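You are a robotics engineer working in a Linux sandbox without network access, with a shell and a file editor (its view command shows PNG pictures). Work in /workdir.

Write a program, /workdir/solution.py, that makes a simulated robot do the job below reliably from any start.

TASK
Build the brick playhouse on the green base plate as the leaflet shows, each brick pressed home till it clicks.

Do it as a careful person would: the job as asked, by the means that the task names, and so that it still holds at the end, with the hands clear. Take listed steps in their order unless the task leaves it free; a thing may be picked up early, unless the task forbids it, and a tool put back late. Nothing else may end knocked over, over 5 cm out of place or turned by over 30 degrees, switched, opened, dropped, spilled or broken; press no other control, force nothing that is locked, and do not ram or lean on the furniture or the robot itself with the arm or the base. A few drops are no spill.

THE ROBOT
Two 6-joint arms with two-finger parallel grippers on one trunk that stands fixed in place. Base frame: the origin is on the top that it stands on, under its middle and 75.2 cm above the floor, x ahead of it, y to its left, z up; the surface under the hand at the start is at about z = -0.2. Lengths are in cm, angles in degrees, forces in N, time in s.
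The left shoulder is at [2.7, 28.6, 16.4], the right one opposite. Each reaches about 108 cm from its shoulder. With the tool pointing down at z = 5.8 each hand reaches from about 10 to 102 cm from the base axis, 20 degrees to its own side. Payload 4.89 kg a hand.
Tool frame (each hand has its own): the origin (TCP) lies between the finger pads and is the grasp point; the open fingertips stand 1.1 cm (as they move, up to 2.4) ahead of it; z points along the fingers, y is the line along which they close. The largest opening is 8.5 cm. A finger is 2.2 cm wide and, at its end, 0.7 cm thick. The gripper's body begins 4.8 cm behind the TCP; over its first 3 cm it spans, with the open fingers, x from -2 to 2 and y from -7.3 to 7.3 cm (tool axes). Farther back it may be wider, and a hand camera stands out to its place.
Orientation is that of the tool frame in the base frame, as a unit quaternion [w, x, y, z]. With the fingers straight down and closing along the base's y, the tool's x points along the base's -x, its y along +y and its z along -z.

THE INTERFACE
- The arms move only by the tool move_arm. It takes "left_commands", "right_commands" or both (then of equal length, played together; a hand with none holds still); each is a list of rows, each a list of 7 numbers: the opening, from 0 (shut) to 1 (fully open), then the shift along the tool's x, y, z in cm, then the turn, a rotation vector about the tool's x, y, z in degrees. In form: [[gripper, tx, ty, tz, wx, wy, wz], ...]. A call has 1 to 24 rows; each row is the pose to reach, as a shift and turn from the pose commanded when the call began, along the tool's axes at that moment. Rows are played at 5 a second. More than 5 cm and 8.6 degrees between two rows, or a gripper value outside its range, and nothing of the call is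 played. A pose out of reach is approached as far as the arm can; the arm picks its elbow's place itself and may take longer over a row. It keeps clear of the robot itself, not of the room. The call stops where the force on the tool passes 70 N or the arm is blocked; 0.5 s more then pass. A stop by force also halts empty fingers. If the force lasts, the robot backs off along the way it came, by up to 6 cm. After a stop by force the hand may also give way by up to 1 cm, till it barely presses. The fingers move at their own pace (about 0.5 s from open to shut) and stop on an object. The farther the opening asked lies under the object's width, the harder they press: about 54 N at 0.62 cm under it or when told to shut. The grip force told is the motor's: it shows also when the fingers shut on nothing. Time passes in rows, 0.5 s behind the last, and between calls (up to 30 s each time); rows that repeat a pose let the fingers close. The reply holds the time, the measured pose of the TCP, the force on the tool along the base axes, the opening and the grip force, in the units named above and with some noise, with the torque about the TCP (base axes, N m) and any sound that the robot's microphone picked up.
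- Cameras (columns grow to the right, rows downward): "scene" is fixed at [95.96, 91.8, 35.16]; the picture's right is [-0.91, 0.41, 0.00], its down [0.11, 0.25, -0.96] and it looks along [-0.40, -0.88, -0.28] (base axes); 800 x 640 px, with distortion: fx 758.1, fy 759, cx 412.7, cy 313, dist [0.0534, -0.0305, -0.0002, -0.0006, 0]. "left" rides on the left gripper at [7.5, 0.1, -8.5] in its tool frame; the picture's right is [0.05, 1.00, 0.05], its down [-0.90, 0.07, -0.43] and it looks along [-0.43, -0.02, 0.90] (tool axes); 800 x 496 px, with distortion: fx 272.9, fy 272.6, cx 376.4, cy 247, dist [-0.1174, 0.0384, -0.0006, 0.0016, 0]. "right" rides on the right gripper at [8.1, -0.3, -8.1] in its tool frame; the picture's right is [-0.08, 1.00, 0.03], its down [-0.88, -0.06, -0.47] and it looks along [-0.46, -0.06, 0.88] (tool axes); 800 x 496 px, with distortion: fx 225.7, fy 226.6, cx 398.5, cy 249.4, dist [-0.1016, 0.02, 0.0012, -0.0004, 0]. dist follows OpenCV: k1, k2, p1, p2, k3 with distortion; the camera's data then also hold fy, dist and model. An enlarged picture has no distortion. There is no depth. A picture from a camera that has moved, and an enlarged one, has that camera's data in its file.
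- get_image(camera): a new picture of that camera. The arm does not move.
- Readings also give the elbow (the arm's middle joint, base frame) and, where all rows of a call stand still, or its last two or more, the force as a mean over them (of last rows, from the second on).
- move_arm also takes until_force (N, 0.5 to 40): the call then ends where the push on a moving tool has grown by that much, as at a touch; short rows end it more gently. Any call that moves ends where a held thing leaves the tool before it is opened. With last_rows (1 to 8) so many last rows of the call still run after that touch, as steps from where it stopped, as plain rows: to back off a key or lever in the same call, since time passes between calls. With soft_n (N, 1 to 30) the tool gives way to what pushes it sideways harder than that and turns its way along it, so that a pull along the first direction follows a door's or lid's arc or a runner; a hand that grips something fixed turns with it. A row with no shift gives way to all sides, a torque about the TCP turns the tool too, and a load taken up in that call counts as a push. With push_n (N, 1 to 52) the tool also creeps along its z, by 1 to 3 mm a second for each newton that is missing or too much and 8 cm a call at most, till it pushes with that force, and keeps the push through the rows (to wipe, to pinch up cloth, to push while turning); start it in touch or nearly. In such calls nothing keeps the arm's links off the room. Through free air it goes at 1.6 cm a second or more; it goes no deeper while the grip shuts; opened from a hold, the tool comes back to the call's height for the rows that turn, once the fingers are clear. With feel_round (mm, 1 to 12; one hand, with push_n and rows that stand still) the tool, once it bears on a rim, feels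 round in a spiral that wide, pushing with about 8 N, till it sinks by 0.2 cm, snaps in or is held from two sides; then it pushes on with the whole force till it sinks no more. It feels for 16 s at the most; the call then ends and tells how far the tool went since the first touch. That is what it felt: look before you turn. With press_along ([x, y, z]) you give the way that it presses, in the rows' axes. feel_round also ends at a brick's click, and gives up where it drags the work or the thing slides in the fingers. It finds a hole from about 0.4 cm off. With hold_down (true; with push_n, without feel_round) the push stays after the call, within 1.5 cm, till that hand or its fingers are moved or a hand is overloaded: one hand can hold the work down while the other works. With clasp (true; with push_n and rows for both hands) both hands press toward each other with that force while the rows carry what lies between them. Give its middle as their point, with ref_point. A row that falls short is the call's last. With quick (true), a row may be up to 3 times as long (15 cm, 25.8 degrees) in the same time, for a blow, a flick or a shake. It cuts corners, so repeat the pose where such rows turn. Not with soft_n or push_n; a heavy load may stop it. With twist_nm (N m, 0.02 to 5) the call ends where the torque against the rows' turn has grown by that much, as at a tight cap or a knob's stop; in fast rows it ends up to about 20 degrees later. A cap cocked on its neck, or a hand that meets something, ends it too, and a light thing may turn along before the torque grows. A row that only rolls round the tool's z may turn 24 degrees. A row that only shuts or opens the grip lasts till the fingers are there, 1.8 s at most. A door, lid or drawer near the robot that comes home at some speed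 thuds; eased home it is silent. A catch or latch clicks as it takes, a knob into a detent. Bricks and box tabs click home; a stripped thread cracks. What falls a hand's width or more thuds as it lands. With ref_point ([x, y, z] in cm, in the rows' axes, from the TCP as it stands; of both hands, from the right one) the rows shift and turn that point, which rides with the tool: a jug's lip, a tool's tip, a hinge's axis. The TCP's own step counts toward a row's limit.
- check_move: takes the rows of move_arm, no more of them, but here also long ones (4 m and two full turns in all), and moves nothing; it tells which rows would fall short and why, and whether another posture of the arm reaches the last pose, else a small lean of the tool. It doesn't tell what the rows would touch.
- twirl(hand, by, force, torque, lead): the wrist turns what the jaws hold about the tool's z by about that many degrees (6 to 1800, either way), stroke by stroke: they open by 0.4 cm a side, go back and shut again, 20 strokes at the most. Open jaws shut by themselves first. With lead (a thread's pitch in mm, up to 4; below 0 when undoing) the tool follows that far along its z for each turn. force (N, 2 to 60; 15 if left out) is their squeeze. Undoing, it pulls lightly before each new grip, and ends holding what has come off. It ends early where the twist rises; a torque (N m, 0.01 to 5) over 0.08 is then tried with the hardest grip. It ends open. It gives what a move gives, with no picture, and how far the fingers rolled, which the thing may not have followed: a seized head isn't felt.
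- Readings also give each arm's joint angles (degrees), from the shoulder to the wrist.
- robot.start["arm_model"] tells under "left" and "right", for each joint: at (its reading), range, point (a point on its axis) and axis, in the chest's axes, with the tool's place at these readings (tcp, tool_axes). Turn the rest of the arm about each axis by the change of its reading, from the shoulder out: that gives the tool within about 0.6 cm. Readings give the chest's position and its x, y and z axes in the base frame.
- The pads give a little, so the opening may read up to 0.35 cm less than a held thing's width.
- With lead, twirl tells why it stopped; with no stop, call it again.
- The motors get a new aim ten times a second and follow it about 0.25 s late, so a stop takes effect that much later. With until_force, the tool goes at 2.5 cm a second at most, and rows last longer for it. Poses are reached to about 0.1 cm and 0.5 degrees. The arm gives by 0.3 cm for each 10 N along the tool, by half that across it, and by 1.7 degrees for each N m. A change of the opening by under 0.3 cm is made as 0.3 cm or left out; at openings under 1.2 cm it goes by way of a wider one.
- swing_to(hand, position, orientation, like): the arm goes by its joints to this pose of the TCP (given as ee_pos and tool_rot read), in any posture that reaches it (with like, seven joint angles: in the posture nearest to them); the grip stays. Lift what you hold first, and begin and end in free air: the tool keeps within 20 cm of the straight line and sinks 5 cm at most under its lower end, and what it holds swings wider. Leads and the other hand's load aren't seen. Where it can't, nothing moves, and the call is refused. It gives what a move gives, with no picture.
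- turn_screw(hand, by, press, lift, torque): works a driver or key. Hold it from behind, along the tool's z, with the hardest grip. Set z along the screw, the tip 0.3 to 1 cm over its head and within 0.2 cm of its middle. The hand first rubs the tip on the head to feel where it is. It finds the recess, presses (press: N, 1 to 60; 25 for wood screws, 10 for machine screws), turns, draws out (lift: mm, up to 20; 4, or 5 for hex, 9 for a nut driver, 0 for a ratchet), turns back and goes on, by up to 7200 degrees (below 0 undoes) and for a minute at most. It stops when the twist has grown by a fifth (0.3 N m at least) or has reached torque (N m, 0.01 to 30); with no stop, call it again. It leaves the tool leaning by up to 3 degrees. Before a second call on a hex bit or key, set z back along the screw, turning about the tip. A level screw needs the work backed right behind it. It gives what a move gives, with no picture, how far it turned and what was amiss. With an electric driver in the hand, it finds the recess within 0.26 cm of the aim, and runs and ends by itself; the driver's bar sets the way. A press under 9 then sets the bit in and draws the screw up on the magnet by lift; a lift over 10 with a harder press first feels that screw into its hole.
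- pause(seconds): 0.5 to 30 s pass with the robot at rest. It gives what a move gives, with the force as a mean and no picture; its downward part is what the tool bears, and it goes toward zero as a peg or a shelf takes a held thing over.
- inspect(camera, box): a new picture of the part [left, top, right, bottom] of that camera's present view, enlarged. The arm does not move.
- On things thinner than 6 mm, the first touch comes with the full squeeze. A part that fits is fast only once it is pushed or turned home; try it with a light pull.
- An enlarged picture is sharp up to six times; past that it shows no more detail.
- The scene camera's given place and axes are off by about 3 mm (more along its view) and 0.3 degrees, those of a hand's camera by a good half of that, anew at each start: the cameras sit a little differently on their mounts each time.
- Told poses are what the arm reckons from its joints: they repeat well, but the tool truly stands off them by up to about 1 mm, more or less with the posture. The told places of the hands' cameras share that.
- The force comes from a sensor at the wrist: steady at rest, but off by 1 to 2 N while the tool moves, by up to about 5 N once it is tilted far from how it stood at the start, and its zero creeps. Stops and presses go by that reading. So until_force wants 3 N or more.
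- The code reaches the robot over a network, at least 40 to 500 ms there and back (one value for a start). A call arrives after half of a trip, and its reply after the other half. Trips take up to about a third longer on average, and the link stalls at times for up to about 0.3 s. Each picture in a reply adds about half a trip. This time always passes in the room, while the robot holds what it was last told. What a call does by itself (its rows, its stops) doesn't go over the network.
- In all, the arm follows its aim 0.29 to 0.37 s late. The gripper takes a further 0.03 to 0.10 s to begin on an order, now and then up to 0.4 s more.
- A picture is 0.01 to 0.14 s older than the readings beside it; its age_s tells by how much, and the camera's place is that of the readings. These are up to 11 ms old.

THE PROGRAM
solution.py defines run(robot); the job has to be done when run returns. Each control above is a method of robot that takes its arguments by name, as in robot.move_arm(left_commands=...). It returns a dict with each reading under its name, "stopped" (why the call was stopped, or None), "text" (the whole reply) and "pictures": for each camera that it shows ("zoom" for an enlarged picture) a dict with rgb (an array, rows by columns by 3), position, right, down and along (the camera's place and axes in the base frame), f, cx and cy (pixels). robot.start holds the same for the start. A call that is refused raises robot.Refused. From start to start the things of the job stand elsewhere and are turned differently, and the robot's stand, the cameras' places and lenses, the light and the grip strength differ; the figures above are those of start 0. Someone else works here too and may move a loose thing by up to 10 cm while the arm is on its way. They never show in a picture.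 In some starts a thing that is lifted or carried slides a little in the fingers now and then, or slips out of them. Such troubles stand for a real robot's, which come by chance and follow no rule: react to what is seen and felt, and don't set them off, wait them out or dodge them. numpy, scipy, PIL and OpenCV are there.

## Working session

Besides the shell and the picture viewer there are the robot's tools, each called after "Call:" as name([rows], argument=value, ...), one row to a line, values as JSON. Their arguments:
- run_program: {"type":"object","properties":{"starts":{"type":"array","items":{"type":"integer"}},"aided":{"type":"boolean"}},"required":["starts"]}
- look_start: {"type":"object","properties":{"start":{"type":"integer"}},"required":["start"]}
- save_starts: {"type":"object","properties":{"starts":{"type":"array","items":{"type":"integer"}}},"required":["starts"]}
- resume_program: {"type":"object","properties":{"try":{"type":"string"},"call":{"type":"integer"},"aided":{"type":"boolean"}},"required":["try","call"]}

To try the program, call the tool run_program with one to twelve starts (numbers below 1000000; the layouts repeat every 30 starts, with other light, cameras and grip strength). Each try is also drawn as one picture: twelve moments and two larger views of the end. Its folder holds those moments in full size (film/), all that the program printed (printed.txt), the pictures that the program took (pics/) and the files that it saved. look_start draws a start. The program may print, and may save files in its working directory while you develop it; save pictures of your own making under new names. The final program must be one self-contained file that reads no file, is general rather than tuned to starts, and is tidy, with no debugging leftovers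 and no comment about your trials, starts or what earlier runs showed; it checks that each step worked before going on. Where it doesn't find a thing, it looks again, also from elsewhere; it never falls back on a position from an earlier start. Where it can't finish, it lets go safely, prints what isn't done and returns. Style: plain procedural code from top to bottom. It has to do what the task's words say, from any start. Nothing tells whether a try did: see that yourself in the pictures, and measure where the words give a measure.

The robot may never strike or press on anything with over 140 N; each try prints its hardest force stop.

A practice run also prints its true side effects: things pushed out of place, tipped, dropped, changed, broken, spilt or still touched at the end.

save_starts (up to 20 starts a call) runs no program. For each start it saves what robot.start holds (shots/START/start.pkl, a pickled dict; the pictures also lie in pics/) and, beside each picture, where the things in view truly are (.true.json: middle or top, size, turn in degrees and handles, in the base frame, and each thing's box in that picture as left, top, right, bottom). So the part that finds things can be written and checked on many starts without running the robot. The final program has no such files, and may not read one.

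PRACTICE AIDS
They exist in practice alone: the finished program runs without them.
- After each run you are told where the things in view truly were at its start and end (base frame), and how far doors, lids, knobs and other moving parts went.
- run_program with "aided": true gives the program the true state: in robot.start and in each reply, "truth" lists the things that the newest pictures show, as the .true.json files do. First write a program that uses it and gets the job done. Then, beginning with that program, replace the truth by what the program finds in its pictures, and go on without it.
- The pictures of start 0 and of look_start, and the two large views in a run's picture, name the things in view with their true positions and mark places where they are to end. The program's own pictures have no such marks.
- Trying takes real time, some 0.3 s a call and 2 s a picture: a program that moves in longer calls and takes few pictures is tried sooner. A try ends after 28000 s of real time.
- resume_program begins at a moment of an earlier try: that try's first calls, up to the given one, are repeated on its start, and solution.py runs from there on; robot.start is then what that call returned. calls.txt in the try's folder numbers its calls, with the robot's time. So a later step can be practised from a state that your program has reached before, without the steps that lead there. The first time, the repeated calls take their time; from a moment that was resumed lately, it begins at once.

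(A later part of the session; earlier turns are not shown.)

```bash
cd /workdir && cat src/c_motion.py src/d_find.py
```

```text
# ---------------------------------------------------------------- the arms
# A hand's frame is its tool frame turned upright: z points from the fingertips to the wrist and
# the camera rides on the side of -x.

HANDS = {"left": 1, "right": -1}
UPRIGHT = np.diag([-1.0, 1.0, -1.0, 1.0])
FULL_GAP, HAND_LENGTH = 8.52, 24.2
SHOULDER_HEIGHT, ARM_LENGTH, ARM_OFFSET, WRIST_LENGTH = 16.4, 80.0, 13.3, 10.0
ROW_SHIFT, ROW_TURN, HIGH = 4.8, 8.0, 29.0

# What is known of the robot and the room; run() fills it.
world = {}


def tip_length(gap):
    """How far the fingertips stand ahead of the tool's origin at this opening."""
    return np.interp(gap, [0, 1.6, 3.2, 4.8, 6.4, 7.4, 8.5], [2.42, 2.45, 2.36, 2.17, 1.83, 1.52, 1.1])


def measured(hand):
    w, x, y, z = world["reading"][hand + "_tool_rot"]
    pose = shift(*world["reading"][hand + "_ee_pos"])
    pose[:3, :3] = Rotation.from_quat([x, y, z, w]).as_matrix()
    return pose @ UPRIGHT


def finger_gap(hand):
    return world["reading"][hand + "_finger_gap"]


def force_on(hand):
    return np.array(world["reading"][hand + "_force"])


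def arm_heading(hand, pose):
    x, y = pose[:2, 3] - world[hand]["foot"]
    aside = np.arcsin(ARM_OFFSET / max(np.hypot(x, y), ARM_OFFSET))
    return np.degrees(np.arctan2(y, x) + HANDS[hand] * aside)


def wrist_angle(hand, pose):
    return wrap(yaw_of(pose) - arm_heading(hand, pose))


def reachable(hand, pose):
    x, y, z = carry(pose, [0, 0, HAND_LENGTH]) - [*world[hand]["foot"], SHOULDER_HEIGHT]
    out = np.sqrt(max(x * x + y * y - ARM_OFFSET ** 2, 0)) - WRIST_LENGTH
    return abs(wrist_angle(hand, pose)) < 170 and out > 11 and np.hypot(out, z) < ARM_LENGTH


def path(hand, start, goal, step=ROW_SHIFT):
    """The poses of a straight way, turning to the side that the wrist allows."""
    ends = []
    for pose in (start, goal):
        yaw = arm_heading(hand, pose) + wrist_angle(hand, pose)
        ends.append(np.r_[pose[:3, 3], turn_of(pose @ turn(z=-yaw)), yaw])
    change = ends[1] - ends[0]
    count = int(max(length(change[:3]) / step, length(change[3:]) / ROW_TURN)) + 1
    return [shift(*values[:3]) @ turn(*values[3:6]) @ turn(z=values[6])
            for values in np.linspace(*ends, count + 1)[1:]]


def play(paths, **options):
    """Takes the hands along their poses. Returns whether they got to the end unstopped."""
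    count = max(map(len, paths.values()))
    for first in range(0, count, 21):
        parts = {hand: (poses + poses[-1:] * count)[first:min(first + 21, count)]
                 for hand, poses in paths.items()}
        commands = {}
        for hand, poses in parts.items():
            steps = [UPRIGHT @ inverse(world[hand]["aim"]) @ pose @ UPRIGHT for pose in poses]
            opening = min(world[hand]["gap"] / FULL_GAP, 1.0)
            commands[hand + "_commands"] = [np.r_[opening, step[:3, 3], turn_of(step)].tolist()
                                            for step in steps]
        reply = world["reading"] = world["robot"].move_arm(**commands, **options)
        world["clicks"] += any(line.startswith("heard") and "click" in line
                               for line in reply["text"].splitlines())
        for hand, poses in parts.items():
            follow_aim(hand, poses, reply["stopped"])
        if reply["stopped"]:
            return False
    return True


def follow_aim(hand, poses, stopped):
    """Keeps track of the commanded pose, round which the measured one scatters a little."""
    now, aim = measured(hand), poses[-1]
    if stopped:
        way = [pose for start, goal in zip([world[hand]["aim"]] + poses, poses)
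               for pose in path(hand, start, goal, 0.04)]
        aim = min(way, key=lambda pose: length(pose[:3, 3] - now[:3, 3]))
    error, load = inverse(aim) @ now, length(force_on(hand))
    if length(error[:3, 3]) > 0.3 + 0.07 * load or length(turn_of(error)) > 1.2 + 0.2 * load:
        aim = now
    elif load < 6:
        aim = aim @ shift(*error[:3, 3] * [0.6, 0.6, 0.3 * (load < 2)]) @ turn(*0.4 * turn_of(error))
    world[hand]["aim"] = aim


def move(hand, *legs, **options):
    """Takes a hand along legs, each a goal and the length of the steps that lead to it."""
    poses = [world[hand]["aim"]]
    for goal, step in legs:
        poses += path(hand, poses[-1], goal, step)
    return play({hand: poses[1:]}, **options)


def set_fingers(hand, gap):
    world[hand]["gap"] = gap
    play({hand: [world[hand]["aim"]] * 2})


def raised(pose, height):
    """The pose, lifted to this height if it lies lower."""
    return shift(z=max(height - pose[2, 3], 0)) @ pose


def standing_things():
    """Kind and pose of all that is known to stand on the table."""
    things = [(brick["kind"], brick["pose"]) for brick in world["loose"]]
    if world["plate"] is not None:
        things += [(kind, world["plate"] @ pose) for kind, pose in world["built"]]
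    return things


def travel(hand, goal):
    """Takes a hand to a pose, with its fingers and its load clear of all that stands on the way."""
    other, = set(HANDS) - {hand}
    park(other)
    start, load = world[hand]["aim"], world[hand]["load"]
    way = np.linspace(start[:2, 3], goal[:2, 3], 20)
    tops = [top_of(*thing) for thing in standing_things() if length(way - thing[1][:2, 3]).min() < 14]
    hanging = 2.5 if load is None else max(pose[2, 3] - foot_of(load["kind"], pose @ load["held"])
                                           for pose in (start, goal))
    height = max(tops + [world["table"] + 3.2]) + 1.8 + hanging
    poses = [raised(start, height), raised(goal, height), goal]
    legs = [(pose, ROW_SHIFT if load is None else 3.0)
            for pose, last in zip(poses, [start] + poses) if not np.allclose(pose, last)]
    return not legs or move(hand, *legs)


def park(hand):
    start, goal = world[hand]["aim"], shift(48, 52 * HANDS[hand], HIGH)
    if length(start[:3, 3] - goal[:3, 3]) > 1:
        move(hand, (raised(start, 20), ROW_SHIFT), (goal, ROW_SHIFT))


def look(hand, points):
    """An enlarged picture of these points from a hand's camera."""
    whole = dict(world[hand]["lens"], pose=measured(hand) @ world[hand]["mount"])
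    size = np.array(whole["rgb"].shape[1::-1])
    pixels = project(whole, points)
    low = np.clip(pixels.min(0), 0, size - 40)
    high = np.clip(pixels.max(0), low + 40, size)
    reply = world["robot"].inspect(camera=hand, box=[int(side) for side in (*low, *high)])
    picture = reply["pictures"]["zoom"]
    return make_view(picture, camera_pose(picture) @ world[hand]["camera error"])


def look_down(hand, spot, height=HIGH, yaw=0.0, half=(12, 18)):
    """Takes a hand over a spot and looks at the table round it."""
    if world[hand]["load"] is None:
        world[hand]["gap"] = FULL_GAP
    frame = shift(*spot[:2]) @ turn(z=yaw)
    height = max(height, HIGH - 2.5 * max(spot[0] - 30, 0))
    travel(hand, frame @ shift(1, 0, height))
    return look(hand, carry(frame, mesh([-half[0], half[0]], [-half[1], half[1]], [2.5])))


def hand_for(spot):
    """The hand that is at work with a brick, or else the one on the spot's side."""
    return max(HANDS, key=lambda hand: (world[hand]["load"] is not None, HANDS[hand] * spot[1]))


# ---------------------------------------------------------------- the plate

def hidden_by_hand(points, eye, hand):
    """Whether the fingers or their links lie between each point and the hand's camera."""
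    gap = finger_gap(hand)
    frame = inverse(measured(hand) @ shift(z=-tip_length(gap)))
    start, end = carry(frame, points), carry(frame, eye)
    hidden = np.zeros(len(points), bool)
    for x in (-1.3, 1.3):
        part = (x - start[:, 0]) / (end[0] - start[:, 0] + 1e-9)
        _, y, z = (start + (end - start) * part[:, None]).T
        aside = abs(y) - gap / 2
        solid = (z > 0) & (aside > -0.1) & (aside < 1.6 + 2 * np.maximum(z - 3, 0)) | (z > 5.5)
        hidden |= solid & (part > 0) & (part < 1)
    return hidden


def house_edges(hand, view, plate, blockers=()):
    """The samples of the plate and of the studs built on it that the camera can see."""
    edges = np.concatenate([outline("base plate")]
                           + [rims(carry(pose, studs_of(kind))) for kind, pose in world["built"]])
    points, eye = carry(plate, edges[:, 0]), view["pose"][:3, 3]
    hidden = hidden_by_hand(points, eye, hand)
    blockers, load = list(blockers), world[hand]["load"]
    if load is not None:
        blockers.append((load["kind"], measured(hand) @ load["held"]))
    for kind, pose in [(kind, plate @ pose) for kind, pose in world["built"][1:]] + blockers:
        hidden |= hidden_by(points, eye, kind, pose)
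    return edges[~hidden]


def fit_plate(hand, view, guess, blockers=()):
    """The plate's pose near a guess, or None if its studs or its rim aren't there."""
    edges = house_edges(hand, view, guess, blockers)
    steps = np.linspace(-0.3, 0.3, 5)
    guess = max((shift(*step) @ guess for step in mesh(steps, steps, [0])),
                key=lambda pose: contrast(edges[::3], view, pose))
    pose, on_rims, on_lines = fit(edges, view, guess)
    beyond = stud_grid(14, 10, PLATE_HEIGHT + STUD_HEIGHT)
    beyond = beyond[(abs(beyond[:, :2]) > size_of("base plate")[:2] / 2).any(1)]
    strays = sum(contrast(rims(stud[None]), view, pose) > 0.75 for stud in beyond
                 if in_view(view, carry(pose, stud), 20))
    good = on_rims.sum() > 100 and share(on_rims) > 0.5 and share(on_lines) > 0.3 and strays < 3
    return pose if good and tilt_of(pose) < 3 else None


def plate_studs(view):
    """The largest set of green studs in a view, with their numbers."""
    groups = [(studs, numbers) for colour, studs, numbers
              in stud_groups(view, world["table"] + PLATE_HEIGHT + STUD_HEIGHT)
              if colour == "green" and len(studs) >= 12]
    return max(groups, key=lambda group: len(group[0]), default=([], []))


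def spot_plate(hand, view, blockers=()):
    """The plate's pose wherever it lies in the view, or None."""
    studs, numbers = plate_studs(view)
    if not len(studs):
        return None
    corner, guesses = studs_of("base plate").min(0), []
    for quarter in (1, 1j, -1, -1j):
        cells = np.c_[(numbers * quarter).real, (numbers * quarter).imag, 0 * numbers.real]
        cells -= cells.min(0)
        for offset in mesh(np.arange(12 - cells[:, 0].max()), np.arange(8 - cells[:, 1].max()), [0]):
            guesses.append(pose_from_studs(view, studs, corner + PITCH * (cells + offset)))

    def merit(pose):
        moved = 0 if world["plate"] is None else length(carry(pose - world["plate"], [5, 0, 0]))
        return contrast(house_edges(hand, view, pose, blockers), view, pose) - 0.01 * min(moved, 1.5)

    return fit_plate(hand, view, max(guesses, key=merit), blockers) if guesses else None


def track_plate(hand, view, blockers=()):
    """Brings the plate's pose up to date. Returns whether the view shows it."""
    pose = fit_plate(hand, view, world["plate"], blockers)
    if pose is None:
        pose = spot_plate(hand, view, blockers)
    if pose is not None:
        world["plate"] = pose
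    return pose is not None


def find_plate(spot):
    """Looks down near a spot until the whole plate is in view."""
    hand, yaw = hand_for(spot), 0.0
    for _ in range(4):
        view = look_down(hand, spot, yaw=yaw)
        pose = spot_plate(hand, view)
        if pose is None:
            studs, _ = plate_studs(view)
            spot, yaw = studs.mean(0) if len(studs) else spot, wrap(2 * yaw + 90) / 2
        elif in_view(view, carry(pose, corners_of("base plate", 0.5))).all():
            world["plate"] = pose
            return True
        else:
            spot, yaw = pose[:3, 3], wrap(2 * yaw_of(pose) + 180) / 2
    return False


def calibrate(hand):
    """Finds how a hand's camera truly sits, from three looks at the bare plate and one touch."""
    world[hand]["camera error"] = np.eye(4)
    cameras, plates = [], []
    for yaw, aside in ((-100, -3), (100, 3), (0, 0)):
        view = look_down(hand, world["plate"][:3, 3] + [0, aside, 0], 19, yaw, (11, 12))
        pose = spot_plate(hand, view)
        if pose is None:
            return False
        world["plate"] = pose
        cameras.append(view["pose"])
        plates.append(inverse(view["pose"]) @ pose)
    stud = shift(*carry(pose, [PITCH / 2, PITCH / 2, PLATE_HEIGHT + STUD_HEIGHT + tip_length(0)]))
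    world[hand]["gap"] = 0.0
    move(hand, (shift(z=4) @ stud, 3), (shift(z=1.3) @ stud, 1))
    if move(hand, (shift(z=-0.9) @ stud, 0.11), until_force=4):
        return False
    table = measured(hand)[2, 3] - tip_length(0) - STUD_HEIGHT - PLATE_HEIGHT
    corners = corners_of("base plate")[1::2]

    def misses(values):
        error = shift(*values[:3]) @ turn(*values[3:6])
        plate = shift(*values[6:8], table) @ turn(z=values[8])
        return np.r_[np.ravel([carry(camera @ error @ seen - plate, corners)
                               for camera, seen in zip(cameras, plates)]), 0.1 * values[:6]]

    best = least_squares(misses, np.r_[np.zeros(6), pose[:2, 3], yaw_of(pose)])
    if abs(best.fun).max() > 0.2:
        return False
    world[hand]["camera error"] = shift(*best.x[:3]) @ turn(*best.x[3:6])
    world["plate"], world["table"] = shift(*best.x[6:8], table) @ turn(z=best.x[8]), table
    return True


def search_plate():
    """Looks for the plate where it was, then all along the middle of the table."""
    if world["plate"] is not None and find_plate(world["plate"][:3, 3]):
        return True
    for spot in mesh([52, 40, 64], [1, -18, 18], [0]):
        studs, _ = plate_studs(look_down(hand_for(spot), spot))
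        if len(studs) and find_plate(studs.mean(0)):
            return True
    return False


# ---------------------------------------------------------------- the loose bricks

def refit_brick(brick, view):
    steps = np.linspace(-0.3, 0.3, 5)
    return fit_brick(brick["kind"], view, [shift(*step) @ brick["pose"] for step in mesh(steps, steps, [0])], 1)


def is_supported(brick):
    """Whether a brick lies at a height where the table, a board or the house can bear it."""
    kind, pose = brick["kind"], brick["pose"]
    beneath = [top_of(*thing) for thing in standing_things()
               if gaps_to(carry(pose, studs_of(kind) * [1, 1, 0]), *thing).min() < 1]
    return world["table"] - 0.6 < foot_of(kind, pose) < max(beneath + [world["table"] + 1]) + 0.6


def note_bricks(view):
    """Brings the list of loose bricks up to date. Returns the spots of studs that it can't place."""
    seen, unexplained = [], []
    for brick in world["loose"]:
        if in_view(view, carry(brick["pose"], corners_of(brick["kind"]))).all():
            again = refit_brick(brick, view)
            if again["quality"] < 0.35:
                continue
            brick = again if again["quality"] > brick["quality"] - 0.05 else brick
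        seen.append(brick)
    for group in stud_groups(view, world["table"] + 3.1):
        brick = recognise(view, *group)
        if brick and is_supported(brick):
            seen.append(brick)
        elif group[0] != "green":
            unexplained.append(group[1].mean(0))
    world["loose"] = []
    for brick in sorted(seen, key=lambda b: -b["quality"] - 0.15 * np.log(len(studs_of(b["kind"])))):
        if not any(overlap(brick["kind"], brick["pose"], *thing) for thing in standing_things()):
            world["loose"].append(brick)
    return unexplained


def missing_kinds():
    needed = [entry[1] for entry in LEAFLET[len(world["built"]) - 1:]]
    found = [brick["kind"] for brick in world["loose"]]
    return {kind for kind in needed if found.count(kind) < needed.count(kind)}


def survey(offset=0.0):
    """Looks over both sides of the table and, while bricks are missing, its middle and all doubts."""
    doubts = []
    for hand in HANDS:
        world[hand]["gap"] = FULL_GAP
    play({hand: path(hand, world[hand]["aim"], raised(world[hand]["aim"], 20)) for hand in HANDS})
    xs = np.array([35, 47, 59, 71]) + offset
    for x, y in [(x, 44 + offset) for x in xs] + [(x, 22 + offset) for x in xs[::-1]]:
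        play({hand: path(hand, world[hand]["aim"], shift(x + 1, side * y, HIGH))
              for hand, side in HANDS.items()})
        for hand, side in HANDS.items():
            doubts += note_bricks(look(hand, mesh([x - 12, x + 12], [side * y - 18, side * y + 18], [2.5])))
    for spot in doubts:
        explained = any(gaps_to(spot, *thing) < 1.5 for thing in standing_things())
        if missing_kinds() and not explained and spot[0] > 27 and reachable(hand_for(spot), shift(*spot)):
            note_bricks(look_down(hand_for(spot), spot + [3, 0, 0], 20))
    for x in xs[::-1]:
        if missing_kinds():
            note_bricks(look_down("left", [min(x, 68), 1]))
```

```bash
cd /workdir && cat src/e_task.py src/h_job.py
```

```text
# ---------------------------------------------------------------- choosing a grip

def hand_points(gap):
    """Points on the fingers, their links and the camera, from between the fingertips."""
    fingers = np.concatenate([
        mesh(np.linspace(-1.1, 1.1, 7), [0, 0.35, 0.7], [0, 0.35]),
        mesh(np.linspace(-1.1, 1.1, 5), [0, 0.7, 1.35], np.linspace(0.8, 3.6, 5)),
        mesh(np.linspace(-2, 2, 5), [0, 1.2, 2.4], [4.0]),
        mesh(np.linspace(-2, 2, 5), [3, 4.5], [6.0])]) + [0, gap / 2, 0]
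    return np.concatenate([fingers, fingers * [1, -1, 1], mesh([-11, -8.5, -6], [-2.5, 0, 2.5], [7.8])])


def room_for(tips, gap, things):
    """The least distance between the hand, with its fingertips at this pose, and the things."""
    points = carry(tips, hand_points(gap))
    near = [thing for thing in things if length(thing[1][:2, 3] - tips[:2, 3]) < 18]
    return min([gaps_to(points, *thing).min() for thing in near] + [5.0])


def grips_on(kind):
    """The ways to hold a brick: the fingertips' pose on it, the width held and a cost."""
    long, wide, height = size_of(kind)
    studs = studs_of(kind)
    level = height - (1.6 if kind == "window" else 1.0)
    ways = []
    if kind != "roof slope":
        reach = min(long / 2 - 1.1, 1.7)
        ways += [(shift(x, 0, level), wide, abs(x) + (kind == "window"))
                 for x in np.arange(-1.6, 1.7, 0.4) if abs(x) < reach]
    if long < 7:
        middle = 0.6 if kind == "roof slope" else 0.0
        ways += [(shift(0, middle + y, level) @ turn(z=90), long, 0.1 * long + 2 * abs(y))
                 for y in (-0.3, 0, 0.3)]
    if kind != "window":
        ways += [(shift(x, studs[:, 1].mean(), height + 0.17), np.ptp(studs[:, 1]) + 2 * STUD_RADIUS, 3 + abs(x))
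                 for x in np.unique(studs[:, 0])[1:] - PITCH / 2]
    return [{"tips": tips @ turn(z=flip), "width": width, "cost": cost, "by studs": tips[2, 3] > height}
            for tips, width, cost in ways for flip in (0, 180)]


def hand_pose(tips, width):
    return tips @ shift(z=tip_length(width))


def awkwardness(hand, pose):
    """A cost for a wrist near its stop and for a camera near the leaflet's stand."""
    camera = carry(pose, [-10, 0, 8])
    return max(abs(wrist_angle(hand, pose)) - 100, 0) / 150 + 0.3 * max(32 - camera[0], 0)


def placing_grips(hand, kind, target):
    """The grips with which a brick can be brought to its place on the plate."""
    grips = []
    for grip in grips_on(kind):
        tips = shift(z=0.3 * grip["by studs"]) @ target @ grip["tips"]
        pose = hand_pose(world["plate"] @ tips, grip["width"])
        room = room_for(tips, grip["width"] + 0.5, world["built"])
        if room > (0.0 if grip["by studs"] else 0.25) and reachable(hand, pose):
            outlook = 0.08 * length(carry(tips, [-8, 0, 0])[:2])
            grips.append(dict(grip, cost=grip["cost"] + outlook + awkwardness(hand, pose)))
    return grips


def best_pick(hand, brick, grips):
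    """The best of the grips for a brick as it lies, or None."""
    kind, (long, wide, _) = brick["kind"], size_of(brick["kind"])
    others = [thing for thing in standing_things() if thing[1] is not brick["pose"]]
    picks = []
    for spin in range(0, 360, 360 if kind == "roof slope" else 90 if long == wide else 180):
        for grip in grips:
            tips = brick["pose"] @ turn(z=spin) @ grip["tips"]
            pose = hand_pose(tips, grip["width"])
            for slack in (1.0, 0.5):
                gap = grip["width"] + slack
                room = min(room_for(tips, gap, others),
                           carry(tips, hand_points(gap))[:, 2].min() - world["table"])
                if room > 0.12 and reachable(hand, pose):
                    cost = grip["cost"] + awkwardness(hand, pose) + 5 * max(0.5 - room, 0) - slack
                    picks.append(dict(grip, cost=cost, hand=hand, brick=brick, spin=spin, gap=gap))
    return min(picks, key=lambda pick: pick["cost"], default=None)


def choose_pick(bricks, target):
    """The best hand, brick and grip for a place on the plate, or None."""
    picks = []
    for hand in HANDS if bricks else ():
        grips = placing_grips(hand, bricks[0]["kind"], target)
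        for brick in bricks:
            across = -HANDS[hand] * brick["pose"][1, 3]
            pick = best_pick(hand, brick, grips) if across < 22 else None
            if pick:
                picks.append(dict(pick, cost=pick["cost"] + 0.3 * max(across + 5, 0)))
    return min(picks, key=lambda pick: pick["cost"], default=None)


# ---------------------------------------------------------------- the job

def set_up(robot):
    world.update(robot=robot, reading=robot.start, clicks=0, table=0.0, plate=None, loose=[],
                 built=[("base plate", np.eye(4))])
    for hand in HANDS:
        picture = robot.start["pictures"][hand]
        world[hand] = {"aim": measured(hand), "gap": FULL_GAP, "load": None, "camera error": np.eye(4),
                       "lens": make_view(picture, None),
                       "mount": inverse(measured(hand)) @ camera_pose(picture),
                       "foot": np.array(robot.start["arm_model"][hand]["point"][0][:2])}


def prepare():
    """Finds the plate, calibrates both cameras on it and finds the bricks."""
    if not search_plate():
        return False
    for hand in sorted(HANDS, key=lambda name: name != hand_for(world["plate"][:3, 3])):
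        if not any(calibrate(hand) or not search_plate() for _ in range(4)):
            return False
    if world["plate"][0, 0] > 0:
        world["plate"] = world["plate"] @ turn(z=180)
    survey()
    return True


def build():
    for _, kind, column, row, layer, spin in LEAFLET[len(world["built"]) - 1:]:
        target = shift((column - 6) * PITCH, (row - 4) * PITCH, PLATE_HEIGHT + layer * LAYER) @ turn(z=spin)
        if not add_brick(kind, target):
            return
        world["built"].append((kind, target))


def run(robot):
    set_up(robot)
    if prepare():
        build()
    for hand in HANDS:
        park(hand)
    for step, kind, *_ in LEAFLET[len(world["built"]) - 1:]:
        print(f"Not done: the {kind} of step {step}.")
```

```bash
cd /workdir && cat src/f_set.py
```

```text
# ---------------------------------------------------------------- taking and laying down

def holds(hand):
    load = world[hand]["load"]
    return load is not None and abs(finger_gap(hand) - load["width"]) < 0.35


def let_go(hand):
    """Opens the fingers a little and draws them straight back."""
    world[hand]["load"] = None
    set_fingers(hand, finger_gap(hand) + 0.6)
    move(hand, (world[hand]["aim"] @ shift(z=1.5), 0.8), (world[hand]["aim"] @ shift(z=4.5), 3.1))


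def take(pick):
    """Grips a loose brick and lifts it. Returns whether the hand holds it."""
    hand, brick, kind = pick["hand"], pick["brick"], pick["brick"]["kind"]
    grip = hand_pose(turn(z=pick["spin"]) @ pick["tips"], pick["width"])
    world[hand]["gap"] = FULL_GAP
    travel(hand, brick["pose"] @ grip @ shift(z=4))
    again = refit_brick(brick, look(hand, carry(brick["pose"], corners_of(kind, 1.5))))
    if again["quality"] < 0.45:
        return False
    pose = again["pose"] @ grip
    world[hand]["gap"] = pick["gap"]
    depth = top_of(kind, inverse(pick["tips"]))
    move(hand, (pose @ shift(z=depth + 0.6), 0.8))
    if not move(hand, (pose, 0.15), until_force=4):
        if length(measured(hand)[:3, 3] - pose[:3, 3]) > 0.3 * depth:
            move(hand, (pose @ shift(z=5), 2))
            return False
    set_fingers(hand, 0.0)
    world[hand]["load"] = {"kind": kind, "width": pick["width"], "by studs": pick["by studs"],
                           "held": inverse(hand_pose(pick["tips"], pick["width"])),
                           "origin": again["pose"] @ turn(z=pick["spin"])}
    if not holds(hand):
        let_go(hand)
        return False
    world["loose"] = [other for other in world["loose"] if other is not brick]
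    move(hand, (shift(z=2) @ world[hand]["aim"], 0.7))
    return True


def lay_down(hand, pose):
    """Lays the held brick down at this pose and looks for it there, or where it fell on the way."""
    load = world[hand]["load"]
    goal = pose @ inverse(load["held"])
    if finger_gap(hand) > 0.4:
        travel(hand, shift(z=3) @ goal)
    if finger_gap(hand) > 0.4:
        move(hand, (shift(z=-1) @ goal, 0.15), until_force=4)
    spot = measured(hand)[:3, 3]
    let_go(hand)
    find_again(hand, load["kind"], spot)


def find_again(hand, kind, spot):
    """Looks round a spot, from several sides, while a brick of this kind is missing."""
    for step in [(2, 0, 0), (10, 0, 0), (2, 12 * HANDS[hand], 0), (-6, 0, 0)]:
        if kind in missing_kinds():
            note_bricks(look_down(hand, spot + step, 26))


# ---------------------------------------------------------------- setting a brick

def bare_edges(hand, kind, pose, view):
    """The samples of a brick that neither the house hides nor the soft pads bulge over."""
    edges = edges_of(kind)
    points = carry(pose, edges[:, 0])
    x, y, z = carry(inverse(measured(hand)), points).T
    hidden = (abs(x) < 1.3) & (abs(abs(y) - finger_gap(hand) / 2) < 0.1) & (z > -tip_length(0))
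    for other, place in world["built"][1:]:
        hidden |= hidden_by(points, view["pose"][:3, 3], other, world["plate"] @ place)
    return edges[~hidden]


def find_under_hand(hand, kind, guess, view):
    """The pose of the brick in or under the fingers, also after a slide, or None."""
    tips = measured(hand) @ shift(z=-tip_length(finger_gap(hand)))
    searches = (mesh(np.linspace(-0.3, 0.3, 5), [0], np.linspace(-0.2, 0.2, 3)),
                mesh(np.linspace(-1.5, 1.5, 21), np.linspace(-30, 30, 11), np.linspace(-1, 0.6, 9)))
    for slides in searches:
        guesses = [tips @ shift(x, 0, z) @ turn(y=pitch) @ inverse(tips) @ guess for x, pitch, z in slides]
        pose = fit_brick(kind, view, guesses, 3, bare_edges(hand, kind, guess, view))["pose"]
        brick = fit_brick(kind, view, [pose], 1, bare_edges(hand, kind, pose, view))
        if brick["quality"] > 0.7:
            break
    return brick["pose"] if brick["quality"] > 0.5 else None


def look_at_work(hand, kind, pose, target):
    """One picture of both a brick and the plate round its place."""
    studs = studs_of("base plate")
    near = studs[length(studs[:, :2] - target[:2, 3]) < 8 + target[2, 3]]
    return look(hand, np.r_[carry(pose, corners_of(kind, 1.5)), carry(world["plate"], near)])


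def check_load(hand, target):
    """Measures the held brick and the plate anew. Returns whether the brick can still be set."""
    if not holds(hand):
        return False
    load = world[hand]["load"]
    view = look_at_work(hand, load["kind"], measured(hand) @ load["held"], target)
    pose = find_under_hand(hand, load["kind"], measured(hand) @ load["held"], view)
    if pose is None:
        return False
    load["held"] = inverse(measured(hand)) @ pose
    if not track_plate(hand, view) and not search_plate():
        return False
    grip = shift(z=0.35 * load["by studs"]) @ target @ inverse(load["held"])
    room = room_for(grip @ shift(z=-tip_length(load["width"])), load["width"], world["built"])
    return holds(hand) and room > -0.1 and tilt_of(grip) < 15 and reachable(hand, world["plate"] @ grip)


def way_in(kind, target):
    """The shift that keeps a sinking brick off its neighbours, and the height that clears them."""
    x, y, _ = size_of(kind) / 2
    body = carry(target, mesh(np.linspace(-x, x, 13), np.linspace(-y, y, 9), [1.0]))
    near = [thing for thing in world["built"] if gaps_to(body, *thing).min() < 0.3]
    steps = sorted(mesh([-0.25, 0, 0.25], [-0.25, 0, 0.25], [0]), key=length)
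    aside = max(steps, key=lambda step: all(gaps_to(body + step, *thing).min() > 0.2 for thing in near))
    return aside, max([top_of(*thing) - target[2, 3] for thing in near] + [1.0]) + 1.0


def seat_error(kind, target, pose):
    """How far a brick's underside is beside its place, and how high over it on average and at most."""
    misses = carry(inverse(world["plate"]) @ pose - target, corners_of(kind)[::2])
    return length(misses[:, :2].mean(0)), misses[:, 2].mean(), misses[:, 2].max()


def settled(hand, pose, height):
    """A brick's pose, moved along the camera's line of sight to its known height over the plate."""
    sight = carry(pose, [0, 0, LAYER]) - (measured(hand) @ world[hand]["mount"])[:3, 3]
    return shift(*sight * (height - (inverse(world["plate"]) @ pose)[2, 3]) / sight[2]) @ pose


def lower_onto_studs(hand, target):
    """Brings the held brick down squarely onto its studs. Returns whether it rests there."""
    load = world[hand]["load"]
    kind = load["kind"]
    aside, clear = way_in(kind, target)
    over_all = max(top_of(*thing) for thing in world["built"]) + 1 - target[2, 3]

    def over(height, step=(0, 0)):
        return world["plate"] @ shift(*step[:2], height) @ target @ inverse(load["held"])

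    for attempt in range(10):
        beside, height, _ = seat_error(kind, target, measured(hand) @ load["held"])
        if beside > 1.5:
            travel(hand, over(max(over_all, clear), aside))
        elif height > clear + 1:
            move(hand, (over(height, aside), 1), (over(clear, aside), 0.5), until_force=5)
        else:
            legs = [(over(1.0), 0.3)]
            if height > 1.1 or beside > 0.5:
                legs = [(raised(world[hand]["aim"], over(clear)[2, 3] - 0.3), 0.5),
                        (over(clear - 0.3, aside), 0.4), (over(1.1, aside), 0.4)]
            move(hand, *legs, (over(0.8), 0.15), (over(0.15), 0.12), until_force=5)
        if not check_load(hand, target):
            return False
        if abs(seat_error(kind, target, measured(hand) @ load["held"])[1] - ON_STUDS) < 0.25:
            pose = settled(hand, measured(hand) @ load["held"], target[2, 3] + ON_STUDS)
            load["held"] = inverse(measured(hand)) @ pose
            if seat_error(kind, target, pose)[0] < 0.045 + 0.007 * attempt:
                return True
    return False


def press(hand):
    """Presses down, harder step by step and yielding sideways, till a click is heard; then eases off."""
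    start, clicks, zero = world[hand]["aim"], world["clicks"], force_on(hand)
    first, offset = measured(hand), np.zeros(3)
    inward = unit(world[hand]["foot"] - first[:2, 3])
    for _ in range(12):
        push, sunk = force_on(hand) - zero, first[2, 3] - measured(hand)[2, 3]
        if push[2] > (20 if world["clicks"] > clicks else 50) or sunk > 0.55:
            break
        offset += [*(0.012 * push[:2] + 0.04 * inward), -0.3]
        if not move(hand, (shift(*offset) @ start, 0.16)):
            break
    move(hand, (shift(z=measured(hand)[2, 3] - start[2, 3]) @ start, 0.5))
    return world["clicks"] > clicks


def press_from_above(hand, kind, target):
    """Presses a brick that sits on its studs home with the shut fingertips."""
    spot = carry(world["plate"] @ target, studs_of(kind).mean(0))
    pose = hand_pose(shift(*spot) @ turn(z=yaw_of(world[hand]["aim"])), 0)
    world[hand]["gap"] = 0.0
    move(hand, (shift(z=3) @ pose, 1), (shift(z=1) @ pose, 1))
    move(hand, (shift(z=-0.3) @ pose, 0.12), until_force=5)
    press(hand)
    move(hand, (shift(z=4) @ pose, 2))


def inspect_brick(hand, kind, target):
    """Looks at a brick that has been set. Returns its pose, or None if it isn't at its place."""
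    set_fingers(hand, FULL_GAP)
    view = look_at_work(hand, kind, world["plate"] @ target, target)
    if not track_plate(hand, view, [(kind, world["plate"] @ target)]):
        return None
    return find_under_hand(hand, kind, world["plate"] @ target, view)


def set_brick(hand, target):
    """Presses the held brick home at its place, or leaves it loose again. Returns whether it sits."""
    load, clicks = world[hand]["load"], world["clicks"]
    kind = load["kind"]
    if not holds(hand) or not lower_onto_studs(hand, target):
        lay_down(hand, load["origin"])
        return False
    if not load["by studs"]:
        press(hand)
    let_go(hand)
    for attempt in range(4):
        pose = inspect_brick(hand, kind, target)
        if pose is None:
            break
        beside, height, highest = seat_error(kind, target, pose)
        if beside < 0.25 and highest < 0.15 and (world["clicks"] > clicks or attempt == 3):
            return True
        if beside > 0.25 or attempt == 3:
            break
        press_from_above(hand, kind, target)
    find_again(hand, kind, measured(hand)[:3, 3])
    return False


def add_brick(kind, target):
    """Fetches one brick and presses it home. Returns whether it sits."""
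    for attempt in range(8):
        pick = choose_pick([brick for brick in world["loose"] if brick["kind"] == kind], target)
        if pick is None:
            survey(3.0 * (-1) ** attempt)
            continue
        hand, spot = pick["hand"], pick["brick"]["pose"][:3, 3]
        yaw = yaw_of(pick["brick"]["pose"] @ turn(z=pick["spin"]) @ pick["tips"])
        note_bricks(look_down(hand, spot + carry(turn(z=yaw), [2, 0, 0]), 20, yaw, (10, 11)))
        pick = choose_pick([brick for brick in world["loose"]
                            if brick["kind"] == kind and length(brick["pose"][:3, 3] - spot) < 3], target)
        if pick is None:
            find_again(hand, kind, spot)
        elif take(pick) and set_brick(pick["hand"], target):
            return True
    return False
```

```bash
cd /workdir && for f in build.py debug_tail.py ed.py log.sh sum.py replay.py common.py montage.py; do echo "=== $f"; cat dev/$f; done; ls runs/015_start7 runs/015_start7/film; nproc
```

```text
=== build.py
"""build.py [final] [stop=N] [resume=RUN:BRICK] [extra=file]: concatenates src/*.py into solution.py"""
import sys,glob,pickle
o=dict(a.split('=') if '=' in a else (a,1) for a in sys.argv[1:])
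s=''.join(open(f).read() for f in sorted(glob.glob('src/*.py')))
def states(run):
    f=open(glob.glob(f'runs/{run}*/**/states.pkl',recursive=True)[0],'rb')
    while True:
        try: yield pickle.load(f)
        except EOFError: return
if 'final' not in o:
    res=None
    if 'resume' in o:
        run,k=o['resume'].split(':'); e=[e for e in states(run) if e[0]=='brick' and len(e[2]['built'])==int(k)][0]; res=pickle.dumps(e[1:]); print('resume at call',e[1])
    s+=open('dev/debug_tail.py').read()+f"_STOP={o.get('stop',99)}\n_RESUME={res!r}\n"
    if 'extra' in o: s+=open(o['extra']).read()
compile(s,'solution.py','exec'); open('solution.py','w').write(s)
=== debug_tail.py


# ======== development wrapper ========
import pickle as _pk, time as _tm, traceback as _tb
np.set_printoptions(suppress=True, precision=2, linewidth=200)
_L = open('log.txt', 'w'); _N = {'calls': 0, 'depth': 0}
def _log(*a): print(f"[{_N['calls']}]", ' ' * _N['depth'], *a, file=_L); _L.flush()
def _f(x):
    if isinstance(x, np.ndarray) and x.shape == (4, 4):
        y = yaw_of(x); return f"{x[:3,3]}y{y:.1f}t{turn_of(turn(z=-y)@x)[:2].round(1)}"
    if isinstance(x, dict):
        if 'rgb' in x: return 'view'
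        if 'tips' in x: return f"pick({x.get('hand')} {_f(x['brick'])} tips{_f(x['tips'])} w{x['width']:.1f} gap{x['gap']:.1f} c{x['cost']:.1f})"
        if 'quality' in x: return f"{x['kind']} {_f(x['pose'])} q{x['quality']:.2f}"
    if isinstance(x, (float, np.floating)): return f'{x:.3f}'
    if isinstance(x, (tuple, list)): return '(' + ', '.join(map(_f, x)) + ')'
    return str(x)
class _Robot:
    def __init__(s, r): s.r = r; s.start = r.start; s.Refused = r.Refused
    def __getattr__(s, n):
        def call(**kw):
            _N['calls'] += 1; r = getattr(s.r, n)(**kw)
            if n == 'move_arm':
                ex = [l[:18] if 'as much as was asked' in l else l[:160] for l in r['text'].split('\n') if not l.startswith(('left_', 'right_', 'chest', 'time', 'left j', 'right j'))]
                h = 'left' if 'left_commands' in kw else 'right'; o = {k: v for k, v in kw.items() if 'commands' not in k}
                world['reading'] = r
                if ex or o or length(force_on(h)) > 3.5: _log('  move', h[0], *o.values(), _f(measured(h)), 'F', r[h + '_force'], 'T', r[h + '_torque'], 'gap', r[h + '_finger_gap'], *ex)
            return r
        return call
def _wrap(n, args=False):
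    if n not in globals(): return
    g = globals()[n]
    def w(*a, **k):
        if args: _log('>', n, _f(a))
        _N['depth'] += 1
        try: r = g(*a, **k)
        finally: _N['depth'] -= 1
        _log(n, '=', _f(r) if n != 'find_under_hand' or r is None else '', _f(world['plate']) if n in ('track_plate', 'calibrate') else '', _f(world[a[0]]['camera error']) if n == 'calibrate' else '', f"q{_N.get('q',0):.2f} gap{finger_gap(a[0])}" + (_f(inverse(measured(a[0])) @ r) if r is not None else '') if n == 'find_under_hand' else '')
        if n == 'survey':
            _log('missing', missing_kinds())
            for b in world['loose']: _log('  ', _f(b))
        return r
    globals()[n] = w
for _n in 'calibrate find_plate survey choose_pick take find_under_hand track_plate seat_error press inspect_brick'.split(): _wrap(_n)
for _n in 'add_brick press_from_above lay_down find_again tip_over recover stand_up search_brick find_fallen regrip make_room'.split(): _wrap(_n, True)
_fb = fit_brick
def fit_brick(*a, **k):
    r = _fb(*a, **k); _N['q'] = r['quality']; return r
def _state(): return {k: ({a: (dict(b, rgb=np.zeros((496, 800, 0)), light=None, grey=None) if a == 'lens' else b) for a, b in v.items()} if k in HANDS else {a: b for a, b in v.items() if a != 'pictures'} if k == 'reading' else v) for k, v in world.items() if k != 'robot'}
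_S = open('states.pkl', 'wb')
_lk = look
def look(hand, points):
    v = _lk(hand, points); _pk.dump(('look', _N['calls'], hand, v['pose'], v['focal'], v['centre'], _state()), _S); _S.flush(); return v
_ab = add_brick
def add_brick(*a):
    _pk.dump(('brick', _N['calls'], _state()), _S); _S.flush(); _log('=== brick', len(world['built']), 't', world['reading']['time'], 'real %.0f' % (_tm.time() - _N['t0']))
    if len(world['built']) > _STOP: return False
    return _ab(*a)
_run = run
def run(robot):
    _N['t0'] = _tm.time(); robot = _Robot(robot)
    if _RESUME:
        _N['calls'], st = _pk.loads(_RESUME)
        globals()['set_up'] = lambda r: world.update(st, robot=r); globals()['prepare'] = lambda: True
    try: _run(robot)
    except Exception: _log(_tb.format_exc()); print(_tb.format_exc()[-700:])
    print('built', len(world['built']) - 1, 'real %.0f' % (_tm.time() - _N['t0']))
    if world['plate'] is not None:
        p = robot.get_image(camera='scene')['pictures']['scene']; u = project(make_view(p, camera_pose(p)), carry(world['plate'], mesh([-11, 11], [-8, 8], [0, 11])))
        robot.inspect(camera='scene', box=[int(x) for x in np.r_[np.maximum(u.min(0), 0), np.minimum(u.max(0), [800, 640])]])
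=== ed.py
def sub(p,*pairs):
    p='/workdir/'+(p if '/' in p else 'src/'+p); s=open(p).read()
    for a,b in zip(pairs[::2],pairs[1::2]):
        assert s.count(a)==1,(s.count(a),a); s=s.replace(a,b)
    open(p,'w').write(s)
def fn(p,name,text):
    """replace the top-level function `name` by text"""
    import re
    p='/workdir/'+(p if '/' in p else 'src/'+p); s=open(p).read()
    a=s.index('\ndef '+name+'(')+1; m=re.search(r'\n\n\n(?=\S)',s[a:]); b=a+m.end() if m else len(s)
    t=text.strip('\n'); open(p,'w').write(s[:a]+((t+('\n\n\n' if m else '\n\n')) if t else '')+s[b:])
=== log.sh
#!/bin/bash
# log.sh RUN [pattern to drop]
grep -v -E "take = True|track_plate = True|inspect_brick|> add_brick|move . 4 .*[0-9]$|find_under_hand.*gap8|press_from_above = |${2:-zzzz}" /workdir/runs/$1*/log.txt | sed -E 's/ +/ /g; s/ T \[[^]]*\]//' | cut -c1-180
=== sum.py
"""sum.py RUN: one line per brick with the odd events"""
import sys,glob,re
for f in sorted(glob.glob(f'/workdir/runs/{sys.argv[1]}*/log.txt'),key=lambda s:int(re.search(r'start(\d+)',s)[1])):
    t=open(f).read(); parts=re.split(r'(?=\[\d+\] +=== brick)',t); out=[]
    for p in parts:
        m=re.match(r'\[(\d+)\] +=== brick (\d+)',p); ev=[]
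        n=len(re.findall(r'move . 5 .*gap (?!0\.0)',p))
        for pat,name in (('heard:[^\n]*pop','POP'),('heard:[^\n]*thud','THUD'),('left the tool','SLIP'),('> press_from_above','top'),('press = False','noclick'),('take = False','TAKEFAIL'),('> lay_down','LAY'),('> find_again','find'),('track_plate = False','NOPLATE'),('survey =','survey'),('calibrate = False','CALFAIL'),('find_under_hand = None','NOBRICK'),('Traceback','CRASH'),('> tip_over','TIP'),('> shift_brick','RELAY'),('add_brick = False','FAILED'),('blocked','BLOCKED'),('short','SHORT')):
            c=len(re.findall(pat,p))
            if c and not (name=='survey' and not m and c==1): ev.append(name+(f'x{c}' if c>1 else ''))
        if n>3: ev.append(f'low{n}')
        if ev: out.append((f'b{m[2]}@{m[1]}' if m else 'prep')+':'+','.join(ev))
    F=max([float(x) for x in re.findall(r'F \[[^,]*,[^,]*, ([-\d.]+)\]',t)]+[0])
    print(f.split('/')[-2],'ok',t.count('add_brick = True'),'clicks',len(re.findall('heard:[^\n]*click',t)),'Fmax',F,' '.join(out))
=== replay.py
exec(open('dev/common.py').read())
def states(run):
    f=open(glob.glob(f'runs/{run}*/**/states.pkl',recursive=True)[0],'rb')
    while True:
        try: yield pickle.load(f)
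        except EOFError: return
_LC={}
def looks(run):
    d=glob.glob(f'runs/{run}*')[0]
    pics=sorted(glob.glob(d+'/pics/*zoom.png'),key=lambda s:int(os.path.basename(s).split('_')[0]))
    if run in _LC: return _LC[run]
    out=[]
    for e in [e for e in states(run) if e[0]=='look']:
        while pics:
            p=pics.pop(0); j=json.load(open(p[:-3]+'json'))
            if abs(j['f']-e[4][0])<1e-6 and abs(j['cx']-e[5][0])<1e-6: out.append((e,p)); break
    _LC[run]=out; return out
def at(run,call):
    e,p=min(looks(run),key=lambda t:abs(t[0][1]-call))
    world.clear(); world.update(e[6]); v=load(p); v['pose']=e[3]; v['focal']=e[4]; v['centre']=e[5]; v['file']=p
    return e[2],v
=== common.py
import sys,json,glob,time,pickle,os; sys.path.insert(0,'dev')
for f in sorted(glob.glob('src/*.py')): exec(compile(open(f).read(),f,'exec'))
from montage import montage
np.set_printoptions(suppress=True,precision=2,linewidth=200)
def load(f,fix=np.eye(4)):
    f=f.replace('.png',''); p=json.load(open(f+'.json')); p['rgb']=cv2.imread(f+'.png')[...,::-1].copy(); return make_view(p,camera_pose(p)@fix)
def draw(v,things,k=1,crop=None,size=None):
    im=v['rgb'][...,::-1]; o=np.zeros(2)
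    if crop is not None:
        u=project(v,crop); c=(u.min(0)+u.max(0))/2; r=np.ptp(u,axis=0).max()/2; o=c-r; k=size/(2*r)
        im=cv2.warpAffine(im,np.array([[k,0,-o[0]*k],[0,k,-o[1]*k]]),(size,size),flags=cv2.INTER_CUBIC)
    else: im=cv2.warpAffine(im,np.array([[k,0,0],[0,k,0.]]),(int(im.shape[1]*k),int(im.shape[0]*k)),flags=cv2.INTER_CUBIC)
    for b in things:
        for u in (project(v,visible_edges(edges_of(b['kind']),v,b['pose'])[0])-o)*k: cv2.circle(im,tuple((u*16).round().astype(int)),12,(255,0,255) if b['kind']!='roof slope' else (255,255,0),-1,cv2.LINE_AA,4)
    return im
def truth(s):
    T={}
    for c in ['scene','left','right']:
        for t in json.load(open(f'shots/{s%30}/pics/000_{c}.true.json'))['things']: T[(t['name'],tuple(t['centre']))]=t
    return list(T.values())
=== montage.py
import sys, cv2, numpy as np
def montage(ims, cols, w=None):
    if w: ims=[cv2.resize(i,(w,int(i.shape[0]*w/i.shape[1])),interpolation=cv2.INTER_AREA) for i in ims]
    H=max(i.shape[0] for i in ims); W=max(i.shape[1] for i in ims)
    rows=(len(ims)+cols-1)//cols
    out=np.zeros((rows*H,cols*W,3),np.uint8)
    for k,i in enumerate(ims):
        r,c=divmod(k,cols); out[r*H:r*H+i.shape[0],c*W:c*W+i.shape[1]]=i
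    return out
if __name__=='__main__':
    out,cols,w=sys.argv[1],int(sys.argv[2]),int(sys.argv[3])
    ims=[]
    for f in sys.argv[4:]:
        i=cv2.imread(f); cv2.putText(i,f[-36:],(5,20),0,0.7,(0,0,255),2); ims.append(i)
    cv2.imwrite(out,montage(ims,cols,w))
runs/015_start7:
calls.txt
film
film.png
log.txt
pics
printed.txt
solution.py
states.pkl

runs/015_start7/film:
00_0s.png
01_40s.png
02_90s.png
03_139s.png
04_220s.png
05_309s.png
06_480s.png
07_664s.png
08_818s.png
09_956s.png
10_1174s.png
11_1247s.png
2
```

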